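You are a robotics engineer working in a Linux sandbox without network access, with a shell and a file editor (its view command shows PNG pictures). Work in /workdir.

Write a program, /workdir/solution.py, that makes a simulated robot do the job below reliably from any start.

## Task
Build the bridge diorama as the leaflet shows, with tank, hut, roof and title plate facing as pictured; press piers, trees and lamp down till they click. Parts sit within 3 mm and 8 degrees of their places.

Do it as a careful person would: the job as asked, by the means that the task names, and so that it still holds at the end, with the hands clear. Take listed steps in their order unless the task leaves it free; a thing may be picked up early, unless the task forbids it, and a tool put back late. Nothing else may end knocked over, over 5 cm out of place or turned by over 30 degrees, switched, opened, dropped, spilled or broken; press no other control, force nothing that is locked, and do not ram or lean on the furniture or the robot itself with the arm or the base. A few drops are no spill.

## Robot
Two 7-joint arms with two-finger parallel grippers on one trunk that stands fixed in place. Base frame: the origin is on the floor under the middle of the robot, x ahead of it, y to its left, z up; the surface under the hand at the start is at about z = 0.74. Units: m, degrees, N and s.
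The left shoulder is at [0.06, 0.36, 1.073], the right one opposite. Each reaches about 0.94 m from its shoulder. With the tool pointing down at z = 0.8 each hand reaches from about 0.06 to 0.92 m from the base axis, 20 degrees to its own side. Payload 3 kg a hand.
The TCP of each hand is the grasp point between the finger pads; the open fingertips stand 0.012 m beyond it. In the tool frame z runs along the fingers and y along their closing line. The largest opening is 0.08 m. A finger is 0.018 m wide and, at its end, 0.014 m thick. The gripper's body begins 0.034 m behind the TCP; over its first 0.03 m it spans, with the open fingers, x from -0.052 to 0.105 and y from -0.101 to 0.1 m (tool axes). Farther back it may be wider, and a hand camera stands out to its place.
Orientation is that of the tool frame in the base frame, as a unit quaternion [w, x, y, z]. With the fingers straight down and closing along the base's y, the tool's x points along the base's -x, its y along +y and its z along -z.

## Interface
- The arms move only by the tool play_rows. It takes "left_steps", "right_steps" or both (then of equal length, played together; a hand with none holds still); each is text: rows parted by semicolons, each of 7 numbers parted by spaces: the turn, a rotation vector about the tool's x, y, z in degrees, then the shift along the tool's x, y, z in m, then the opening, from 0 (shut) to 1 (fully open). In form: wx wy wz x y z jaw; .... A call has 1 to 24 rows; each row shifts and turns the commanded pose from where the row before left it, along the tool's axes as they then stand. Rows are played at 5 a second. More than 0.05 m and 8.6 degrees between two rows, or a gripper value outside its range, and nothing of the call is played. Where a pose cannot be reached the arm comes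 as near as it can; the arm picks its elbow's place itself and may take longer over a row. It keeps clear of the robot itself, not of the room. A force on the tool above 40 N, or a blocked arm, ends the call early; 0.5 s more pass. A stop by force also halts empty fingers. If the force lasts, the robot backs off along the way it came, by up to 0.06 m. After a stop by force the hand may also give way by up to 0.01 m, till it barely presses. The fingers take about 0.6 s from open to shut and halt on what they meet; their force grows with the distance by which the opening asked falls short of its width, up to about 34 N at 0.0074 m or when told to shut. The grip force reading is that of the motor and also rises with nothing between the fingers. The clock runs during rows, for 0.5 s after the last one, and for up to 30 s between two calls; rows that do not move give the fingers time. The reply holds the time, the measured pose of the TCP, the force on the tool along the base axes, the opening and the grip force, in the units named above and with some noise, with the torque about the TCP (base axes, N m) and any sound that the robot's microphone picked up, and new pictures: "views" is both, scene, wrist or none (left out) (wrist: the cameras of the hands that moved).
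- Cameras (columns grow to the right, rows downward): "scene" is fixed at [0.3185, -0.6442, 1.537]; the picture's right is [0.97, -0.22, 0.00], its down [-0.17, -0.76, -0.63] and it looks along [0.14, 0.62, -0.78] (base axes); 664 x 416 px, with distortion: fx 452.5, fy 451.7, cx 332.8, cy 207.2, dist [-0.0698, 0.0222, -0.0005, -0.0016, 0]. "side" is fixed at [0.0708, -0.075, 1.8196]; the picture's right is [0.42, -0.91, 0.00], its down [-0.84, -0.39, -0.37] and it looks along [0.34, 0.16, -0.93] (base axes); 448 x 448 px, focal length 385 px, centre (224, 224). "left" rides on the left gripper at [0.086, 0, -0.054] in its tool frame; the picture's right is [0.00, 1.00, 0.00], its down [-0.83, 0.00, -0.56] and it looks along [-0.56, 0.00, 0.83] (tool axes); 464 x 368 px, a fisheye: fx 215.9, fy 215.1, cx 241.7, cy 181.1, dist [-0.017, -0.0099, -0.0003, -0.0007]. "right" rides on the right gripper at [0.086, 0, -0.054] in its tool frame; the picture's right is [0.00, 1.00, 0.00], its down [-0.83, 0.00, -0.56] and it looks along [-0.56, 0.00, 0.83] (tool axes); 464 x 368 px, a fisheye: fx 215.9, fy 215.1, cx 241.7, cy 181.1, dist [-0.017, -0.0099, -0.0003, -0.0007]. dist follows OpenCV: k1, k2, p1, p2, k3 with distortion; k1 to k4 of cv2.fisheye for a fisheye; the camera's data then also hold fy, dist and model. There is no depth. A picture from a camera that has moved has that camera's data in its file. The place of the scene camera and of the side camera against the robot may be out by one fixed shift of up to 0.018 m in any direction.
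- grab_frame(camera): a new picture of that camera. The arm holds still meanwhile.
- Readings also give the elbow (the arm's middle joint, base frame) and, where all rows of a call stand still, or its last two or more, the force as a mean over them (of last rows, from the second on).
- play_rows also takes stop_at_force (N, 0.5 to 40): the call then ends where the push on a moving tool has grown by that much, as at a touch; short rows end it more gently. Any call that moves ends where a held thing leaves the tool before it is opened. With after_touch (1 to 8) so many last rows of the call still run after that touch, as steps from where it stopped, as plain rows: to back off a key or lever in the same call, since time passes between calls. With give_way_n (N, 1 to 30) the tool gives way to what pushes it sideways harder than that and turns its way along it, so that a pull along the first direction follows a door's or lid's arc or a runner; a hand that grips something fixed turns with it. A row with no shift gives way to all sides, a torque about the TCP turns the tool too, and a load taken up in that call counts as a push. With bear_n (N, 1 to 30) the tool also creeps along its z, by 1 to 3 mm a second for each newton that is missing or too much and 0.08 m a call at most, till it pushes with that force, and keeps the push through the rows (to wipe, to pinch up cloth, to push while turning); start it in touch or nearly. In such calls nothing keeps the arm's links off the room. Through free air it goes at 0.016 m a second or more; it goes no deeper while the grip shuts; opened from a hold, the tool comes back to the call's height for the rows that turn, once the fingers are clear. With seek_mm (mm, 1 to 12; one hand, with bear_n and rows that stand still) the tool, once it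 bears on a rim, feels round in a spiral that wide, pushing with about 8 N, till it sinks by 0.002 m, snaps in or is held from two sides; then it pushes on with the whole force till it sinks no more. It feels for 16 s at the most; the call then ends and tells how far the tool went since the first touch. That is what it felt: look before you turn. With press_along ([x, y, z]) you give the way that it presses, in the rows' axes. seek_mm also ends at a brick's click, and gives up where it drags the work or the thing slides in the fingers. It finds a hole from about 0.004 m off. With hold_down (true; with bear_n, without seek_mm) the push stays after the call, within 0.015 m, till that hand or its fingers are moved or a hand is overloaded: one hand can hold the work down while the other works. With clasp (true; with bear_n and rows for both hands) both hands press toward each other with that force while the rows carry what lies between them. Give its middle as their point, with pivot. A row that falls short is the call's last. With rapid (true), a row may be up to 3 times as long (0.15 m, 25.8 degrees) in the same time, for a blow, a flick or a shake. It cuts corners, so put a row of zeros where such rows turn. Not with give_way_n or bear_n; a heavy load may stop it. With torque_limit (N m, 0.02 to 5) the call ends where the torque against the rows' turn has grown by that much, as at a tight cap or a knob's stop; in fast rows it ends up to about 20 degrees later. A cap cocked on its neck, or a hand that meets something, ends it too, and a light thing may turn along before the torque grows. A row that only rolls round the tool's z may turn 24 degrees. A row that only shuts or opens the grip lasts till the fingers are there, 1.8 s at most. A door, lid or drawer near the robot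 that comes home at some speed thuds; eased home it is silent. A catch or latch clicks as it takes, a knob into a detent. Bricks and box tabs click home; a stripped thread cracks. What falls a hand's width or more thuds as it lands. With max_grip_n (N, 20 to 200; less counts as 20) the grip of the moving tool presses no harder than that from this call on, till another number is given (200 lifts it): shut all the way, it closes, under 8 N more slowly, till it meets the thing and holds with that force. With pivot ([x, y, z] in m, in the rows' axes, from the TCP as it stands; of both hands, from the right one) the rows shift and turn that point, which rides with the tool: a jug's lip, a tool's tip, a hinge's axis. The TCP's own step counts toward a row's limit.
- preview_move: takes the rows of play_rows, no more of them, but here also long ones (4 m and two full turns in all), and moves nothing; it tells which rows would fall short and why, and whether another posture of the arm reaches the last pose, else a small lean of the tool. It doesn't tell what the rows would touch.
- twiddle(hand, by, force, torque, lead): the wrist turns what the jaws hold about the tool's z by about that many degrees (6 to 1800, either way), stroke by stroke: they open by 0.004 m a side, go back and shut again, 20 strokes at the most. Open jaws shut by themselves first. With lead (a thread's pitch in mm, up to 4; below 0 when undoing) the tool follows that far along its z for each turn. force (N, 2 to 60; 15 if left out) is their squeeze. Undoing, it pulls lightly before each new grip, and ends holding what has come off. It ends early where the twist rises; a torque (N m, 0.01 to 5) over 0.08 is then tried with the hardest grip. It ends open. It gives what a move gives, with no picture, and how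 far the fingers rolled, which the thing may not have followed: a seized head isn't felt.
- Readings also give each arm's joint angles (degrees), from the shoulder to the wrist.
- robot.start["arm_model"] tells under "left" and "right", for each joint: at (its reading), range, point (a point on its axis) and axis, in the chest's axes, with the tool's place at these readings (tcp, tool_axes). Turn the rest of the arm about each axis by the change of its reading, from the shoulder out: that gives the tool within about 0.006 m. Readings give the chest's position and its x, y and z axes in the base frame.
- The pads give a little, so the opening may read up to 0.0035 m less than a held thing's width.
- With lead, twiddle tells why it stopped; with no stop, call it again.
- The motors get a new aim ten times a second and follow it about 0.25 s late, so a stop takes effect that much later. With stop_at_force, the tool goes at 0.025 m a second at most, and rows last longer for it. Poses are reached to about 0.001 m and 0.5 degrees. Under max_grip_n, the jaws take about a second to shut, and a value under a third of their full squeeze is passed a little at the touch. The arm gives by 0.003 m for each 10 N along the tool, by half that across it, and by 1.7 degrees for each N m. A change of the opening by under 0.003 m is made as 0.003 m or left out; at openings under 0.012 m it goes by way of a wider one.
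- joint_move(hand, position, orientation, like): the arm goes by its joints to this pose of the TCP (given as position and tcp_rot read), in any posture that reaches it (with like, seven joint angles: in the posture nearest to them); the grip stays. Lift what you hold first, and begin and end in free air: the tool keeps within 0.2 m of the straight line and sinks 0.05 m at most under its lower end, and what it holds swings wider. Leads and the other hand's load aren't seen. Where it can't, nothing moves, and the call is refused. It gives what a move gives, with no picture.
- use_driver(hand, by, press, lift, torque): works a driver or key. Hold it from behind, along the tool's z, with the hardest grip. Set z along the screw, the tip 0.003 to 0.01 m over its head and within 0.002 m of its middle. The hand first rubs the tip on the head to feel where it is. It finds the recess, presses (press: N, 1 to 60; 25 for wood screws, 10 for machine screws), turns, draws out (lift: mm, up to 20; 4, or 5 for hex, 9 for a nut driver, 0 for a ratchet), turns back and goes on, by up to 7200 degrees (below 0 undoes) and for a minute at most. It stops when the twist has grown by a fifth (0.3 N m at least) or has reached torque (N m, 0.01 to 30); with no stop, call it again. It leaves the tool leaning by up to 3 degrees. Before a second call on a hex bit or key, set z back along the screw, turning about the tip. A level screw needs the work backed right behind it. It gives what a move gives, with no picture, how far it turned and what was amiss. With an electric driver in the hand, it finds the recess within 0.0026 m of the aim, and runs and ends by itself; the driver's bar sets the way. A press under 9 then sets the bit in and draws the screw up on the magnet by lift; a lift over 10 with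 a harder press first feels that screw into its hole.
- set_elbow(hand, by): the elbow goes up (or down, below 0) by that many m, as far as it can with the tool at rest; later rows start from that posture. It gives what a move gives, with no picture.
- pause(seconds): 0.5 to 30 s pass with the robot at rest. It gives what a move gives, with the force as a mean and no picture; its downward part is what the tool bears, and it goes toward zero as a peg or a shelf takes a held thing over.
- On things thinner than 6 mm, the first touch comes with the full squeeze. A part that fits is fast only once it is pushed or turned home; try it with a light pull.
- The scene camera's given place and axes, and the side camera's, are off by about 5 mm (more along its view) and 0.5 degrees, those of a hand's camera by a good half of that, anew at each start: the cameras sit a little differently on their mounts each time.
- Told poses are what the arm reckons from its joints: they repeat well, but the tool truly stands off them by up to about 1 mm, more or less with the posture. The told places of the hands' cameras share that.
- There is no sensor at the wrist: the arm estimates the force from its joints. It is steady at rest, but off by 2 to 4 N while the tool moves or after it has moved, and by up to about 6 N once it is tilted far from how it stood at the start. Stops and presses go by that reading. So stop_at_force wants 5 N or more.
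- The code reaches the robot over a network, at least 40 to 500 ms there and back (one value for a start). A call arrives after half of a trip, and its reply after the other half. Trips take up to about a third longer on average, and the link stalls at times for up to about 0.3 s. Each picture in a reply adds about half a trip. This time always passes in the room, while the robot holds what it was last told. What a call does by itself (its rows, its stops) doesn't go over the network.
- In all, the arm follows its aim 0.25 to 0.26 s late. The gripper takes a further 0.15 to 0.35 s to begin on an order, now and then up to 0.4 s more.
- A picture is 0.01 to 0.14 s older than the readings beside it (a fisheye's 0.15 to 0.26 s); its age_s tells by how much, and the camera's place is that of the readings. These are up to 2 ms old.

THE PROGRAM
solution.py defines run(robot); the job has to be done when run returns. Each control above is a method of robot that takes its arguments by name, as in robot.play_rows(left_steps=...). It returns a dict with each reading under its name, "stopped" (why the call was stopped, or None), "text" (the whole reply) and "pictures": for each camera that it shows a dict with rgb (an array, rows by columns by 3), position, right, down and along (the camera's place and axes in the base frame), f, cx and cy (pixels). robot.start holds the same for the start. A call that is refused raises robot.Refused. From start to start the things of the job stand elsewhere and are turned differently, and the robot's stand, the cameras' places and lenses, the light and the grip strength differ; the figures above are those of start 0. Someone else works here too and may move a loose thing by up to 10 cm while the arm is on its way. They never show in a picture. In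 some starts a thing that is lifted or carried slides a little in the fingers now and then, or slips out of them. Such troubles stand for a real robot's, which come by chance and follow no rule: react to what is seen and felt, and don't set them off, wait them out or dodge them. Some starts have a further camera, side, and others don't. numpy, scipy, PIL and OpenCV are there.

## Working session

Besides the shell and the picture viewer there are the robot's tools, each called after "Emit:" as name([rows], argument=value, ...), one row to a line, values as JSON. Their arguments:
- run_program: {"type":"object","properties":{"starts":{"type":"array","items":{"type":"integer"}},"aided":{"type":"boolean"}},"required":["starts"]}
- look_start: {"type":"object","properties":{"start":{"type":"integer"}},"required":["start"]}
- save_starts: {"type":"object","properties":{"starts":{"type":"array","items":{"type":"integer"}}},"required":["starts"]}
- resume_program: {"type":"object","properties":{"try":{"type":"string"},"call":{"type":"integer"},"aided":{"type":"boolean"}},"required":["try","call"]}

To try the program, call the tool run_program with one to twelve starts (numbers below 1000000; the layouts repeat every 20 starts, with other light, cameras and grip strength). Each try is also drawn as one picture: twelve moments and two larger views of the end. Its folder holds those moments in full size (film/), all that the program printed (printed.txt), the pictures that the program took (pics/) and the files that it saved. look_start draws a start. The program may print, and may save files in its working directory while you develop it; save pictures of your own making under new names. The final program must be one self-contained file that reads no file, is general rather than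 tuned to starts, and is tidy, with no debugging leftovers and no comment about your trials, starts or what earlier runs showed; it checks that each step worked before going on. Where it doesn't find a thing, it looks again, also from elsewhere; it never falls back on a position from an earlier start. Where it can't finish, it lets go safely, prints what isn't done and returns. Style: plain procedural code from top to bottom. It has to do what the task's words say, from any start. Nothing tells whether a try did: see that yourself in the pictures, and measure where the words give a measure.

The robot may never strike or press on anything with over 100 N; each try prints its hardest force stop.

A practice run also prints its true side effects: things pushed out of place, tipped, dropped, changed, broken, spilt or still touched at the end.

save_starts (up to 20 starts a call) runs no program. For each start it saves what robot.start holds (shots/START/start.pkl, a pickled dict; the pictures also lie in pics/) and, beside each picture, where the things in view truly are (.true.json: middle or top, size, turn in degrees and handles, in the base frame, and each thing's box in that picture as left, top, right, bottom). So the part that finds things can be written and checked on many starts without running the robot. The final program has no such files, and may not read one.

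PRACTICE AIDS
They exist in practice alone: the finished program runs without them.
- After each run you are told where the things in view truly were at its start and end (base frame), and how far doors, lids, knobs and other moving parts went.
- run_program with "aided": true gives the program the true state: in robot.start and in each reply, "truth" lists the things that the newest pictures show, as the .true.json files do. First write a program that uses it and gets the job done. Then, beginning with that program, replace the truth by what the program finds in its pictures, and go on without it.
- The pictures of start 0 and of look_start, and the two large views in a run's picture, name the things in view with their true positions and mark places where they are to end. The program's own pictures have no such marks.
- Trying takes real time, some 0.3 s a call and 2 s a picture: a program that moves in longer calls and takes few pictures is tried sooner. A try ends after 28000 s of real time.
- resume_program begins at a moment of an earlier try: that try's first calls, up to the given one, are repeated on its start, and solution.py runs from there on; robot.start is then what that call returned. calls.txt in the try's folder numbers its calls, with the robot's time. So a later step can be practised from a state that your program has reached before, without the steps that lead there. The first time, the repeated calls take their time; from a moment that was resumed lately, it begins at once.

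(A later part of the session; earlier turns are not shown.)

```bash
cd /workdir && cat src/50_plan.py
```

```text
# ---------------------------------------------------------------- planning

HOVER, STRAIGHT, PARTED = 70, 30, 130
LEAST_ROOM = 0.8 * MM
WAY = np.array([0, 8, 18, STRAIGHT, 40, 55, HOVER])
HAND = make_shape([("robot", corners) for corners in (
    prism("y", -102, 102, [(x * s, z) for s in BOTH for x, z in ((20, -34), (32, -50), (32, -105))]),
    box(-54, 0, -20, 20, -90, -42),
    prism("y", -14, 14, [(75, -60), (93, -47), (111, -73), (94, -85)]),
    prism("y", -14, 14, [(25, -85), (80, -66), (94, -85), (25, -105)]))], 8)
FINGER = make_shape([("robot", prism("x", -9, 9, [(0, 12), (14, 12), (16, -6), (0, -6)])),
                     ("robot", prism("x", -11, 11, [(5, -6), (16, -6), (25, -22), (25, -36), (5, -36)]))], 5)
ACROSS = turn("z", 90)


def grips(tips, width, opening, way=UPRIGHT, leans=(0, -15, 15, -30, 30), final=True):
    """Grasps that reach down to the points (mm) with the fingertips, leaning about the closing line."""
    found = []
    for tip, lean, flip in product(tips, leans, (0, 180)):
        height = 12 * math.cos(math.radians(lean)) + 9 * abs(math.sin(math.radians(lean)))
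        found.append(Record(pose=shift(*tip) @ way @ shift(z=height) @ turn("y", lean) @ turn("z", flip) @ DOWN,
                            width=width, opening=opening, final=final, cost=final * (lean / 27) ** 2))
    return found


def tilted_grips(tips, width, opening, leans):
    """Grasps in which a lying part can be stood up."""
    return grips(tips, width, opening, leans=[-lean for lean in leans], final=False)


GRASPS = {
    "pier": grips([(0, 0, 9)], 20, 32, ACROSS) + tilted_grips([(-6.9, -36.3, 19.3), (-6.9, 36.3, 19.3)], 15, 30, [60]),
    "deck": grips([(0, 0, 2)], 56, 68),
    "tank": grips([(-15, 0, 6)], 50, 62),
    "truss": grips([(-28, 0, 28.2), (28, 0, 28.2)], 5, 16),
    "plate": grips([(0, 0, 6)], 76, 80, ACROSS),
    "hut": grips([(0, 0, 14)], 36, 48) + grips([(0, 0, 14)], 36, 48, ACROSS),
    "roof": grips([(0, 0, 4)], 42, 54, ACROSS),
    "tree": grips([(0, 0, 42)], 26, 44) + tilted_grips([(-4, 0, 36.4)], 26, 44, [50, 60]),
    "lamp": grips([(0, 0, 32)], 4, 32) + tilted_grips([(-9, 0, 29.2)], 4, 32, [47])
    + tilted_grips([(-9, 0, 27)], 4, 32, [60]),
}
# Points (mm) round which a part can be pinched to get it out of an awkward place or attitude.
PINCHES = {
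    "pier": [(0, y, 10) for y in (-36, -15, 15, 36)], "deck": [(x, 0, 5) for x in (-55, 0, 55)],
    "tank": [(-45, 0, 12), (-18, 0, 14), (12, 0, 12)], "plate": [(x, 0, 5) for x in (-26, 0, 26)],
    "truss": [(x, 0, z) for x in (-42, 0, 42) for z in (4, 30)], "hut": [(0, 0, 9), (0, 0, 25)],
    "roof": [(0, 0, 9)], "tree": [(0, 0, 44)], "lamp": [(0, 0, 10), (0, 0, 36)],
}


def table_room(tool, grasp):
    tips = np.array(box(-9, 9, -grasp.opening / 2 - 14, grasp.opening / 2 + 14, 0, 12)) * MM
    return min(apply(tool, tips)[:, 2].min() + 3 * MM, apply(tool, HAND.vertices)[:, 2].min()) - TABLE


def hand_room(tool, grasp, points, offsets):
    """Room round the hand at a grasp, shifted by each of the offsets; the fingers need less than the body."""
    local = apply(inv(tool), points[np.linalg.norm(points - apply(tool, (0.02, 0, -0.05)), axis=1) < 0.2])
    local = (local - (offsets @ tool[:3, :3])[:, None]).reshape(-1, 3)
    body = outside(HAND, local[local[:, 2] < -0.02]).min(initial=0.02)
    local = local[(local[:, 2] < 0.03) & (np.abs(local[:, 0]) < 0.03)]
    local[:, 1] = np.abs(local[:, 1])
    local[:, 1] -= np.clip(local[:, 1] - 0.007, grasp.width * MM / 2, grasp.opening * MM / 2)
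    return min(body - 1.5 * MM, outside(FINGER, local).min(initial=0.02))


def pinches(kind, pose, crooked):
    """Grasps from many sides on a part in any pose; crooked ones also meet its faces at an angle."""
    shape, found = SHAPES[kind], []
    closings = [pose[:3, i] for i in range(3)]
    if SYMMETRY.get(kind, 1) > 2:
        closings = [unit(np.cross(pose[:3, 2], (1e-6, 0, 1))), pose[:3, 2]]
    skews, rolls = ((0, -20, 20, -40, 40), (0, -14, 14)) if crooked else ([0], [0])
    for point, closing in product(PINCHES[kind], [line for line in closings if abs(line[2]) < 0.7]):
        level = unit(np.cross(closing, (0, 0, 1)))
        centre = frame(apply(pose, np.array(point) * MM), np.array([level, closing, np.cross(level, closing)]).T)
        for skew, roll, lean, flip, back in product(skews, rolls, (0, -22, 22, -42, 42), (0, 180), (0, 8)):
            tool = centre @ turn("z", skew) @ turn("x", roll) @ turn("y", lean) @ turn("z", flip) @ DOWN
            local = apply(inv(tool) @ pose, shape.skin) / MM
            between = local[(np.abs(local[:, 0]) < 11) & (local[:, 2] < 13), 1]
            grasp = Record(width=np.ptp(between), opening=min(80, np.ptp(between) + 12), final=False)
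            tool = tool @ shift(y=(between.min() + between.max()) / 2)
            back = max(back, (4.2 - table_room(tool, grasp) / MM) / -tool[2, 2])
            grasp.pose = inv(pose) @ tool @ shift(z=-back)
            grasp.cost = (skew / 25) ** 2 + (roll / 12) ** 2 + back / 10 + 20 * math.dist(point * np.array(MM), shape.middle)
            if grasp.width < 77 and back < 11 and outside(HAND, apply(inv(grasp.pose), shape.skin)).min() > 2 * MM:
                found.append(grasp)
    return found


def visits(part, poses, holds, swerve=0):
    """The ways to bring a hand with a grasp to a part in one of these poses, best first.

    The empty hand comes and goes along its fingers, the laden hand upright. With a swerve (mm) the outer
    part of both ways bends away from the shoulder."""
    points = obstacles(part)
    tree, found = cKDTree(points), []
    for hand in HANDS:
        tries = [(pose, grasp) for holder, grasp in holds if holder == hand for pose in poses
                 if table_room(pose @ grasp.pose, grasp) > 4 * MM]
        if not tries:
            continue
        tools = np.array([pose @ grasp.pose for pose, grasp in tries])
        outward = unit((tools[:, :3, 3] - arms[hand].points[0]) * (1, 1, 0))
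        bend = outward[:, None] * (np.maximum(0, WAY - STRAIGHT) * swerve / (HOVER - STRAIGHT))[:, None]
        behind, above = (bend - tools[:, None, :3, 2] * WAY[:, None]) * MM, (bend + np.outer(WAY, (0, 0, 1))) * MM
        q, cost = postures(hand, tools)
        arm_room, hovers = arm_clearance(hand, q, tree), []
        for offsets in (behind, above):
            hover = tools.copy()
            hover[:, :3, 3] += offsets[:, -1]
            q_hover, cost_hover = inverse(hand, hover, q, 14, 0.03)
            cost, arm_room = np.maximum(cost, cost_hover), np.minimum(arm_room, arm_clearance(hand, q_hover, tree))
            hovers.append(list(zip(q_hover, hover)))
        for i in np.flatnonzero(np.isfinite(cost) & (arm_room > 0.01)):
            pose, grasp = tries[i]
            room = hand_room(tools[i], grasp, points, np.r_[behind[i], above[i]])
            if swerve:
                carried = apply(pose, SHAPES[part.kind].skin[::3]) + above[i, WAY > STRAIGHT, None]
                room = min(room, tree.query(carried, distance_upper_bound=0.02)[0].min() - 3 * MM)
            if room > LEAST_ROOM:
                line_of_sight = np.linspace((tools[i] @ arms[hand].mount)[:3, 3], apply(pose, SHAPES[part.kind].middle), 20)
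                hidden = tree.query(line_of_sight[:15])[0].min() < 4 * MM
                crowding = 3 * math.exp(-room / 0.0025) + 2 * max(0, 1 - arm_room[i] / 0.05)
                found.append(Record(hand=hand, grasp=grasp, pose=pose, behind=hovers[0][i], above=hovers[1][i],
                                    cost=cost[i] + crowding + 5 * hidden + swerve / 50))
    return sorted(found, key=lambda visit: visit.cost + visit.grasp.cost)


def ways_to_pick(part, poses, grasps):
    """The visits that take up a part with one of these grasps; for a held part, the hold that it is in."""
    if part.hand:
        return [Record(hand=part.hand, grasp=part.grasp, cost=0)]
    holds = list(product(HANDS, grasps))
    return visits(part, poses, holds) or visits(part, poses, holds, swerve=60)


def cheapest(moves):
    """The best of some moves, each being its cost, its first visit and its second."""
    return min(moves, key=lambda move: move[0], default=(np.inf, None, None))


def pairs(firsts, seconds):
    """The moves that begin with one of the first visits and end with one of the second."""
    return [(first.cost + second.cost + first.grasp.cost, first, second) for first in firsts for second in seconds
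            if first.hand == second.hand and first.grasp is second.grasp]


def best_holds(found, count=4):
    """Hands and grasps of each hand's best visits."""
    return [(hand, grasp) for hand in HANDS for grasp in
            list({id(visit.grasp): visit.grasp for visit in found if visit.hand == hand}.values())[:count]]


def free_spots(part, hands):
    """Free places on the table to put a part down, those first that suit these hands."""
    radius = SHAPES[part.kind].radius
    spots = level_grid(world.front + radius + 0.025, world.back - 0.2, -0.5, world.left - 0.15, 0.015).reshape(-1, 3)
    room = cKDTree(obstacles(part)[:, :2]).query(spots[:, :2])[0] - radius
    cost = 0.3 * np.linalg.norm(spots - middle_of(part), axis=1) - 3 * np.minimum(room, 0.08)
    for hand in hands:
        cost += 6 * (np.linalg.norm((spots - arms[hand].points[0])[:, :2], axis=1) - 0.5) ** 2
    cost[room < 0.015] = np.inf
    while np.isfinite(cost.min()):
        spot = spots[cost.argmin()]
        cost[np.linalg.norm(spots - spot, axis=1) < 0.06] = np.inf
        yield spot


def room_round(part, pose):
    """How far a part in this pose would be from all else on the table."""
    return cKDTree(obstacles(part)).query(apply(pose, SHAPES[part.kind].skin))[0].min()


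def can_rest(kind, attitude, grasp):
    """Whether a part can be put on the table in this attitude and grasp."""
    return table_room(resting(kind, attitude, 0, 0) @ grasp.pose, grasp) > 4 * MM


def relay(part, attitude, picks, next_holds, further_cost=lambda visit: 0):
    """The best move to a free place, in this attitude, from which one of the next holds can be taken."""
    picks, moves = [visit for visit in picks if can_rest(part.kind, attitude, visit.grasp)], []
    spots = free_spots(part, [picks[0].hand, next_holds[0][0]]) if picks and next_holds else []
    for tried, spot in enumerate(spots):
        if tried >= (3 if cheapest(moves)[0] < np.inf else 25):
            break
        lays = [resting(part.kind, turn("z", yaw) @ attitude, *spot[:2]) for yaw in range(0, 360, 30)]
        onward = visits(part, [pose for lay in lays for pose in variants(part.kind, lay)[:1 if attitude is UPRIGHT else None]], next_holds)
        for cost, pick_up, put in pairs(picks, visits(part, lays, best_holds(picks))):
            alike = variants(part.kind, put.pose)
            cost += min([visit.cost + further_cost(visit) for visit in onward
                         if np.abs(alike - visit.pose).max((1, 2)).min() < 1e-4], default=np.inf)
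            moves.append((cost, pick_up, put))
    return cheapest(moves)


def hand_points(grasp):
    """Points on the hand and its fingers in a grasp, in the part's axes."""
    finger = np.concatenate([FINGER.skin + (0, span * MM / 2, 0) for span in (grasp.width, grasp.opening)])
    return apply(grasp.pose, np.r_[HAND.skin, finger, finger * (1, -1, 1)])


def meeting(part, picks):
    """The best move that passes a part to the other hand in mid-air, into a grasp in which it can be stood up."""
    takes = pinches(part.kind, on_table(0, 0), False)
    tree, moves = cKDTree(obstacles(part)), []
    for pick_up in picks[:40]:
        giver, given, taker = pick_up.hand, pick_up.grasp, other(pick_up.hand)
        points, apart_enough = hand_points(given), []
        for take in takes:
            parting = np.r_[np.outer(WAY, -take.pose[:3, 2]), np.outer(WAY, given.pose[:3, 2])] * MM
            room = hand_room(take.pose, take, points, parting)
            apart_enough += [(take.cost - 100 * room, take)] * int(room > 5 * MM)
        for cost, take in sorted(apart_enough, key=lambda entry: entry[0])[:2]:
            poses = [frame((x, 0.05 * SIDE[giver], TABLE + 0.26)) @ turn("z", yaw * SIDE[taker]) @ turn("y", -pitch)
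                     @ turn("z", roll) @ DOWN @ inv(given.pose) for x, yaw, pitch, roll in
                     product([max(0.45, world.front + 0.12)], (50, 90), (20, 50, 80), range(0, 360, 30))]
            q, giving = postures(giver, poses @ given.pose)
            q_take, taking = postures(taker, poses @ take.pose)
            waits = poses @ take.pose @ shift(z=-PARTED)
            q_wait, waiting = inverse(taker, waits, q_take, 14, 0.03)
            q_left, leaving = inverse(giver, poses @ given.pose @ shift(z=-PARTED), q, 14, 0.03)
            room = np.minimum(arm_clearance(taker, q_wait, tree, True, q), arm_clearance(giver, q_left, tree, True, q_take))
            costs = np.maximum(giving, leaving) + np.maximum(taking, waiting) + np.where(room > 0.01, 0.03 / room, np.inf)
            i = costs.argmin()
            moves.append((costs[i] + cost + pick_up.cost + given.cost, pick_up,
                          Record(hand=giver, above=(q[i], poses[i] @ given.pose), pose=poses[i],
                                 taker=Record(hand=taker, grasp=take, behind=(q_wait[i], waits[i])))))
        if sum(move[0] < np.inf for move in moves) > 4:
            break
    return cheapest(moves)


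def plan_move(part, goal):
    """What a part's next move is to end with, and its two visits."""
    kind, grasps = part.kind, GRASPS[part.kind]
    finals = visits(part, variants(kind, goal), [hold for hold in product(HANDS, grasps) if hold[1].final])
    picks = ways_to_pick(part, variants(kind, part.pose), grasps)

    def stand(picks):
        return relay(part, UPRIGHT, picks, best_holds(finals), lambda visit: cheapest(pairs([visit], finals))[0] - visit.cost)

    direct = cheapest(pairs(picks, finals))
    detour = stand(picks) if direct[0] > 4 else direct
    if min(direct[0], detour[0]) < np.inf:
        return ("insert", *direct[1:]) if direct[0] < detour[0] + 2 else ("lay", *detour[1:])
    for crooked in (False, True) if finals else ():
        picks = ways_to_pick(part, [part.pose], pinches(kind, part.pose, crooked))
        detour = stand(picks)
        for rest in USUAL_RESTS.get(kind, [])[1:] if picks and detour[0] == np.inf else []:
            lying = min(variants(kind, rest), key=lambda attitude: (attitude @ picks[0].grasp.pose)[2, 2])
            detour = relay(part, lying, picks, [hold for hold in product(HANDS, grasps) if can_rest(kind, UPRIGHT, hold[1])])
        if detour[0] < np.inf:
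            return "lay", *detour[1:]
        detour = meeting(part, picks)
        if detour[0] < np.inf:
            return "pass", *detour[1:]
    return None, None, None
```

```bash
cd /workdir && cat src/60_handle.py src/70_job.py; cat dev/debug.py
```

```text
# ---------------------------------------------------------------- handling

NEAR = 14
MOST_PUSH = 35
# A part that stops higher than this (mm) over its seat stands on a rim.
ENTERED = {"pier": 3.2, "tree": 4, "lamp": 4, "tank": 1.6}
# Where to try a part next (mm), along the camera's line of sight and across it.
TAPS = sorted(product(np.arange(-2, 3) * 0.9, repeat=2), key=lambda tap: math.hypot(tap[0], 1.2 * tap[1]))[:21]


def gap(hand):
    return world.reading[hand + "_finger_gap"] / MM


def push(hand):
    return world.reading[hand + "_contact_force"][2]


def nearest_variant(kind, pose, like):
    return min(variants(kind, pose), key=lambda variant: apart(variant, like)[1])


def check_grip(part):
    if gap(part.hand) < 1:
        raise Trouble(f"the {part.kind} is not in the fingers")


def distrust_grasp(part):
    """Makes a held part go by way of the table, where it is taken afresh."""
    part.grasp = Record(**{**vars(part.grasp), "final": False})


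def let_go(part):
    hand = part.hand
    part.pose = tool_pose(hand) @ inv(part.held)
    part.hand = arms[hand].load = None
    set_jaws(hand, part.grasp.opening)


def close_on(part, hand, grasp, tool):
    """Takes the open fingers the last way to a part and shuts them on it."""
    glide(hand, tool @ shift(z=-STRAIGHT), rest=0)
    if glide(hand, tool, stop_at_force=12) and apart(tool_pose(hand), tool)[0] > 2:
        part.lost = not part.hand
        raise Trouble(f"the fingers met something beside the {part.kind}")
    set_jaws(hand, 0)
    if not max(1, (grasp.width - 5) * grasp.final) < gap(hand) < grasp.width + 4:
        set_jaws(hand, grasp.opening)
        part.lost = not part.hand
        raise Trouble(f"the fingers did not close on the {part.kind}")


def take_up(part, hand, grasp):
    part.hand, part.grasp, part.held, part.examined = hand, grasp, grasp.pose, False
    arms[hand].load = part


def pick(part, visit):
    """Finds a part afresh from above it and lifts it; False if it lies too differently for this visit."""
    hand, grasp = visit.hand, visit.grasp
    travel(hand, *visit.behind)
    set_jaws(hand, grasp.opening)
    views = [snapshot(hand)]
    check_neighbours(part, views[0])
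    if not spot_again(part, views):
        part.lost = True
        raise Trouble(f"the {part.kind} is not where it was")
    make_sure(part, views)
    pose = nearest_variant(part.kind, part.pose, visit.pose)
    tool = pose @ grasp.pose
    way_in = -np.outer(WAY[WAY <= STRAIGHT], tool[:3, 2]) * MM
    if len(views) > 1 or max(apart(pose, visit.pose)) > 8 or hand_room(tool, grasp, obstacles(part), way_in) < 0:
        return False
    close_on(part, hand, grasp, tool)
    take_up(part, hand, grasp)
    if glide(hand, shift(z=STRAIGHT) @ tool, pose @ inv(visit.pose) @ visit.above[1]):
        raise Trouble(f"the {part.kind} is caught")
    check_grip(part)
    return True


def look_at_load(part):
    """A picture by which the held part's place in the fingers is measured."""
    part.held = part.grasp.pose
    view = snapshot(part.hand)
    check_grip(part)
    level = unit(np.cross(view.tool[:3, 1], (0, 0, 1)))
    refine(part, [view], IN_FINGERS, np.array([level, np.cross((0, 0, 1), level), (0, 0, 1)]).T)
    part.held = inv(part.pose) @ view.tool
    return view


def withdraw(part):
    """Lets a part go and takes the hand away along its fingers."""
    hand = part.hand
    let_go(part)
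    glide(hand, arms[hand].aim @ shift(z=-STRAIGHT), arms[hand].aim @ shift(z=-HOVER))


def lay(part, visit):
    """Puts the held part down on the table."""
    hand = visit.hand
    travel(hand, *visit.above)
    check_neighbours(part, look_at_load(part))
    if not visits(part, [visit.pose], [(hand, visit.grasp)]) or room_round(part, visit.pose) < 3 * MM:
        raise Trouble(f"the place for the {part.kind} is no longer free")
    tool = visit.pose @ part.held
    glide(hand, shift(z=STRAIGHT) @ tool, rest=0)
    if glide(hand, shift(z=4) @ tool, rest=0, stop_at_force=10) and apart(tool_pose(hand), tool)[0] > 12:
        world.clutter = np.r_[world.clutter, apply(visit.pose, SHAPES[part.kind].skin)]
        raise Trouble(f"something is in the {part.kind}'s way")
    glide(hand, shift(z=-1.5) @ tool, step=0.002, stop_at_force=8)
    withdraw(part)
    part.pose = visit.pose


def hand_over(part, visit):
    """Passes the held part to the other hand."""
    giver, taker, opening = visit.hand, visit.taker, part.grasp.opening
    travel(giver, *visit.above)
    look_at_load(part)
    arms[taker.hand].parked = False
    set_jaws(taker.hand, taker.grasp.opening)
    follow_route(taker.hand, *taker.behind)
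    check_grip(part)
    close_on(part, taker.hand, taker.grasp, part.pose @ taker.grasp.pose)
    arms[giver].load = None
    take_up(part, taker.hand, taker.grasp)
    set_jaws(giver, opening)
    glide(giver, arms[giver].aim @ shift(z=-STRAIGHT), arms[giver].aim @ shift(z=-PARTED))
    check_grip(part)


def line_up(part, seat, tap=(0, 0)):
    """Holds a part just over its seat, as one picture shows the two."""
    view = look_at_load(part)
    follow_base([view])
    across = unit(view.tool[:3, 1] * (1, 1, 0))
    aside = frame((tap[0] * np.cross(across, (0, 0, 1)) + tap[1] * across + (0, 0, NEAR)) * MM)
    tool = aside @ world.base.pose @ seat @ part.held
    if glide(part.hand, tool @ inv(view.tool) @ arms[part.hand].aim, stop_at_force=10):
        raise Trouble(f"something is in the {part.kind}'s way")


def height_over(part, seat):
    return (inv(world.base.pose @ seat) @ tool_pose(part.hand) @ inv(part.held))[2, 3] / MM


def press(hand, unloaded):
    """Presses down harder and harder until there is a click; tells whether there was."""
    for _ in range(9):
        if "snap" in world.heard or push(hand) - unloaded > MOST_PUSH - 2:
            break
        glide(hand, shift(z=-min(2.5, (MOST_PUSH - push(hand) + unloaded) / 2.6)) @ arms[hand].aim, rest=2)
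    return "snap" in world.heard


def press_on_top(part, hand):
    """Presses a seated part down with the shut fingertips; tells whether it clicks."""
    top = apply(part.pose, (0, 0, 20 * MM if part.kind == "pier" else SHAPES[part.kind].vertices[:, 2].max()))
    tool = frame(top, arms[hand].aim[:3, :3]) @ shift(z=-12)
    set_jaws(hand, 0)
    glide(hand, shift(z=NEAR) @ tool)
    unloaded = push(hand)
    glide(hand, shift(z=-3) @ tool, step=0.002, stop_at_force=8)
    clicked = press(hand, unloaded)
    glide(hand, shift(z=HOVER - 20) @ tool)
    return clicked


def insert(part, seat, visit):
    """Lowers the held part into its seat by light taps, presses it home if it is to click, and checks it."""
    hand = visit.hand
    travel(hand, *visit.above)
    seat = nearest_variant(part.kind, seat, inv(world.base.pose) @ visit.pose)
    line_up(part, seat)
    for tap in TAPS:
        line_up(part, seat, tap)
        world.heard, unloaded, over = "", push(hand), arms[hand].aim
        glide(hand, shift(z=-NEAR - 3) @ over, step=0.002, stop_at_force=8)
        if height_over(part, seat) < ENTERED.get(part.kind, 1.8) or "snap" in world.heard:
            break
        glide(hand, over)
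    else:
        distrust_grasp(part)
        raise Trouble(f"the {part.kind} does not go into its place")
    part.clicked = part.kind in CLICKING and press(hand, unloaded)
    if push(hand) - unloaded > 6:
        glide(hand, shift(z=(push(hand) - unloaded - 4) / 2.6) @ arms[hand].aim)
    withdraw(part)
    part.seat, part.pose = seat, world.base.pose @ seat
    if part.kind in CLICKING and not part.clicked:
        part.clicked = press_on_top(part, hand)
    if not part.clicked and not is_seated(part, hand, doubtful=tap not in TAPS[:3]):
        raise Trouble(f"the {part.kind} does not sit right")


def recover():
    """Brings the working hand up into free air, and notes a part that it has lost."""
    for hand in sorted(HANDS, key=lambda hand: bool(arms[hand].load)):
        arm, part = arms[hand], arms[hand].load
        if part:
            arm.load = None
            play(hand, [np.zeros(6)] * 3)
            arm.load = part
            if gap(hand) < 1:
                let_go(part)
                part.lost = True
        if not arm.parked and not arm.load and not arms[other(hand)].parked:
            glide(hand, arm.aim @ shift(z=-HOVER))
        if not arm.parked and arm.aim[2, 3] < TABLE + 0.11:
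            back = shift(z=STRAIGHT) @ arm.aim if arm.load else arm.aim @ shift(z=-STRAIGHT)
            glide(hand, back, shift(z=HOVER - STRAIGHT) @ back)

# ---------------------------------------------------------------- the job

def next_move(kind, seat):
    """The part to work on for a seat and its next move; a part that has not been seen yet is looked for again."""
    goal = world.base.pose @ seat
    loose = [thing for thing in world.things if thing.kind == kind and thing.seat is None]
    loose = loose or [thing for thing in [find(kind, sweep())] if thing]
    for part in sorted(loose, key=lambda thing: (not thing.hand, not thing.lost, -thing.handled,
                                                 math.dist(middle_of(thing), goal[:3, 3]))):
        if part.lost:
            hunt(part)
        move = plan_move(part, goal)
        if move[0]:
            return part, *move
        if part.hand:
            break
    return None, None, None, None


def fill_seat(kind, seat):
    """Moves a part, in as many moves as it takes, until it sits at a seat; returns it if it does."""
    misses = 0
    for _ in range(20):
        try:
            part, ending, pick_up, put = next_move(kind, seat)
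            if not part:
                print(f"No hand can bring a {kind} to its place.")
                break
            part.handled = True
            if not part.hand and not pick(part, pick_up):
                misses += 1
                part.lost = misses % 3 == 0
            elif ending == "pass":
                hand_over(part, put)
            elif ending == "lay":
                lay(part, put)
            else:
                insert(part, seat, put)
                return part
        except Trouble as trouble:
            print(f"Trying again: {trouble}.")
            recover()
    return None


def build(fitted):
    """Goes through the leaflet's steps, looks the work over and does again what is amiss."""
    for _ in range(3):
        for number, (kind, *place) in enumerate(STEPS):
            fitted[number] = fitted[number] or fill_seat(kind, shift(*place))
            if not fitted[number]:
                return
        views = look_over()
        for number, part in enumerate(fitted):
            if not part.clicked and not sits_right(part, views):
                fitted[number] = None
        if all(fitted):
            return


def clear_hands():
    """Puts down what a hand still holds and folds both arms away."""
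    for hand in HANDS:
        part = arms[hand].load
        if part:
            attitude = min((variant for rest in USUAL_RESTS.get(part.kind, []) + SIDES + [UPRIGHT]
                            for variant in variants(part.kind, rest)), key=lambda rest: (rest @ part.grasp.pose)[2, 2])
            for spot in free_spots(part, [hand]):
                lays = [resting(part.kind, turn("z", yaw) @ attitude, *spot[:2]) for yaw in range(0, 360, 30)]
                puts = visits(part, lays, [(hand, part.grasp)])
                if puts:
                    lay(part, puts[0])
                    break
    for hand in HANDS:
        park(hand)


def run(robot):
    set_up(robot)
    fitted = [None] * len(STEPS)
    for stage in (lambda: (survey(), build(fitted)), clear_hands):
        try:
            stage()
        except Trouble as trouble:
            print(f"Stopped: {trouble}.")
    undone = [kind for part, (kind, *_) in zip(fitted, STEPS) if not part]
    undone += [f"the click of a {part.kind}" for part in fitted if part and part.kind in CLICKING and not part.clicked]
    print("Not done: " + ", ".join(undone) if undone else "The diorama is built.")

# ================================================================ DEBUG (development only)
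import pickle as _pk, time as _tm, traceback as _tb, copy as _cp
np.set_printoptions(precision=1, suppress=True, linewidth=200)
_D = Record(n=0, truth=[], now=[], log=[], depth=0, calls=0)
def _kind(x):
    n = x['name'].split()[-1]; n = {'model': 'tank'}.get(n, n)
    if x['name'] == 'diorama leaflet': return 'leaflet'
    return n if n in SHAPES and n != 'leaflet' else None
def _err(t):
    c = [x for x in _D.truth if _kind(x) == t.kind]
    if not c: return '(no truth)'
    m = middle_of(t); x = min(c, key=lambda x: np.linalg.norm(np.array(x['centre']) - m))
    tilt = math.degrees(math.acos(np.clip(t.pose[2, 2], -1, 1)))
    yaw = math.degrees(math.atan2(t.pose[1, 0], t.pose[0, 0])); n = 360 / SYMMETRY.get(t.kind, 1)
    dy = f"yaw {(yaw - x['yaw'] + n / 2) % n - n / 2:.1f}" if tilt < 45 and n > 40 else ''
    return f"est-true {(m - x['centre']) / MM} {dy} tilt {tilt:.1f}/{x['tilt']}"
def _seat(t):
    c = [x for x in _D.truth if _kind(x) == t.kind]; b = [x for x in _D.truth if _kind(x) == 'base']
    if not c or not b: return ''
    x = min(c, key=lambda x: np.linalg.norm(np.array(x['centre']) - middle_of(t))); b = b[0]
    p = apply(inv(on_table(*b['centre'][:2], b['yaw'])), x['centre']) / MM
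    return f"TRUE on base {p[:2]} foot {(x['foot_top_z'][0] - TABLE) / MM:.1f} mid {p[2]:.1f} yaw {(x['yaw'] - b['yaw'] + 180) % 360 - 180:.1f} tilt {x['tilt']}"
_F = open('log.txt', 'w')
_print = print
def print(*a):
    _print(*a, file=_F, flush=True); _print(*a) if not str(a[0]).startswith('[') else None
def _say(*a): print(f"[{_D.calls} {world.reading['time']:.0f}s p{_D.n}]", *a)
class _Spy:
    def __init__(s, r): s.r = r; s.start = r.start; s.Refused = r.Refused
    def __getattr__(s, name):
        def call(**k):
            _D.calls += 1
            try: r = getattr(s.r, name)(**k)
            except s.Refused as e: _say('  REFUSED', name, e); raise
            t = r.get('truth', []); _D.now = t['things'] if isinstance(t, dict) else t
            if name == 'grab_frame':
                t = r.get('truth', []); _D.truth = t['things'] if isinstance(t, dict) else t; _D.n += 1
                p = dict(r['pictures'][k['camera']]); p['rgb'] = cv2.imencode('.png', p['rgb'])[1]
                _D.log.append(dict(hand=k['camera'], pic=p, truth=_D.truth, call=_D.calls, stack=[f.name for f in _tb.extract_stack()][-7:-2],
                                   reading={a: b for a, b in world.reading.items() if a not in ('pictures', 'text', 'truth', 'arm_model')},
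                                   things=[_cp.deepcopy(vars(t)) for t in world.things]))
            if (r.get('stopped') and 'as much as was asked' not in r['stopped']) or r.get('heard', 'snap') != 'snap': _say('  ', name, 'stopped:', r.get('stopped'), 'heard:', r.get('heard'))
            if getattr(world, 'leaflet', None) and name != 'grab_frame':
                for h in HANDS:
                    if not arms[h].parked:
                        c, rad = arm_balls(h, np.radians(r[h + '_joint angles'])[None]); d = outside(SHAPES['leaflet'], apply(inv(world.leaflet.pose), c[0, :12])).min(1) - rad[:12]
                        if d.min() < 0.004: _say('  CLOSE to leaflet', name, h, d.argmin(), round(d.min() / MM, 1))
            if 'seek_mm' in k: _say('  SEEK', r['text'].split('chest axes')[-1][-260:].replace('\n', ' '))
            return r
        return call
def _wrap(name, after):
    f = globals()[name]
    def g(*a, **k):
        t = _tm.process_time(); r = f(*a, **k); after(r, _tm.process_time() - t, *a, **k); return r
    globals()[name] = g
def _vis(v): return f"{v.hand[0]} {v.cost:.1f}" + (f" w{v.grasp.width} tilt{math.degrees(math.acos(min(1, -(v.pose @ v.grasp.pose)[2, 2]))):.0f} at {v.pose[:2, 3] / MM}" if hasattr(v, 'pose') else ' held')
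def _sv(r, t):
    _say(f'survey cpu {t:.0f}', [x.kind for x in world.things], {h: ((inv(arms[h].told_mount) @ arms[h].mount)[:3, 3] / MM) for h in HANDS})
_wrap('survey', _sv)
_wrap('plan_move', lambda r, t, p, g: _say(f'PLAN {p.kind} cpu {t:.1f}:', r[0], *([_vis(r[1]), f'gcost {r[1].grasp.cost:.1f}', '>', _vis(r[2]) if r[0] != 'pass' else ''] if r[0] else [])))
_wrap('spot_again', lambda r, t, p, v: _say(f'  spot {p.kind} {r} cpu {t:.1f}', _err(p)))
_wrap('settle_facing', lambda r, t, p, v: _say(f'  facing {r}', _err(p)) if p.kind in LOOKALIKES else None)
_wrap('pick', lambda r, t, p, v: _say(f'  pick {r} gap {gap(v.hand):.1f}'))
_wrap('look_at_load', lambda v, t, p: _say(f'  load gap {v.gap:.1f} slid {(p.pose[:3, 3] - (v.tool @ inv(p.grasp.pose))[:3, 3]) / MM}', _err(p)))
_wrap('follow_base', lambda r, t, v: _say('    base', _err(world.base)))
def _tap(r, t, p, s):
    c = [x for x in _D.now if _kind(x) == p.kind]; b = [x for x in _D.now if _kind(x) == 'base']; o = ''
    if c and b:
        x = min(c, key=lambda x: np.linalg.norm(np.array(x['centre']) - apply(world.base.pose @ s, SHAPES[p.kind].middle))); b = b[0]
        B = on_table(*b['centre'][:2], b['yaw']); e = (apply(inv(B), x['centre']) - apply(s, SHAPES[p.kind].middle)) / MM
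        ty = unit(tool_pose(p.hand)[:3, 1] * (1, 1, 0)); w = B[:3, :3] @ e
        o = f"TRUE off base-axes {e} tap-axes [{w @ np.cross(ty, (0, 0, 1)):.1f} {w @ ty:.1f}] yaw {(x['yaw'] - b['yaw'] + 45) % 90 - 45:.1f} tilt {x['tilt']}"
    _say(f'    TAP {p.kind} height {r:.1f} F', np.array(world.reading[p.hand + '_contact_force']), o)
_wrap('height_over', _tap)
_wrap('press', lambda r, t, h, u: _say(f'    press {r} F {push(h) - u:.1f} (unloaded {u})'))
_wrap('sits_right', lambda r, t, p, v: _say(f'  SITS {p.kind} {r}', _err(p), _seat(p)))
_wrap('is_seated', lambda r, t, p, h, doubtful: _say(f'  SEATED {p.kind} {r}', _seat(p)))
_wrap('examine', lambda r, t, p, at: _say(f'  examined {p.kind} {r} cpu {t:.0f} at {at[:2] / MM}', _err(p)))
_wrap('hand_over', lambda r, t, p, v: _say(f'  handed over, gap {gap(p.hand):.1f}'))
_run = run
def run(robot):
    try: _run(_Spy(robot))
    except Exception: print(_tb.format_exc())
    _say('END cpu', round(_tm.process_time()))
    _pk.dump(dict(log=_D.log, start={k: v for k, v in robot.start.items() if k != 'pictures'}, pics=robot.start['pictures'],
                  arms={h: dict(mount=arms[h].mount, white=getattr(arms[h], 'white', None)) for h in HANDS},
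                  world={k: getattr(world, k, None) for k in ('front', 'back', 'left', 'right', 'clutter')}), open('dbg.pkl', 'wb'))
```

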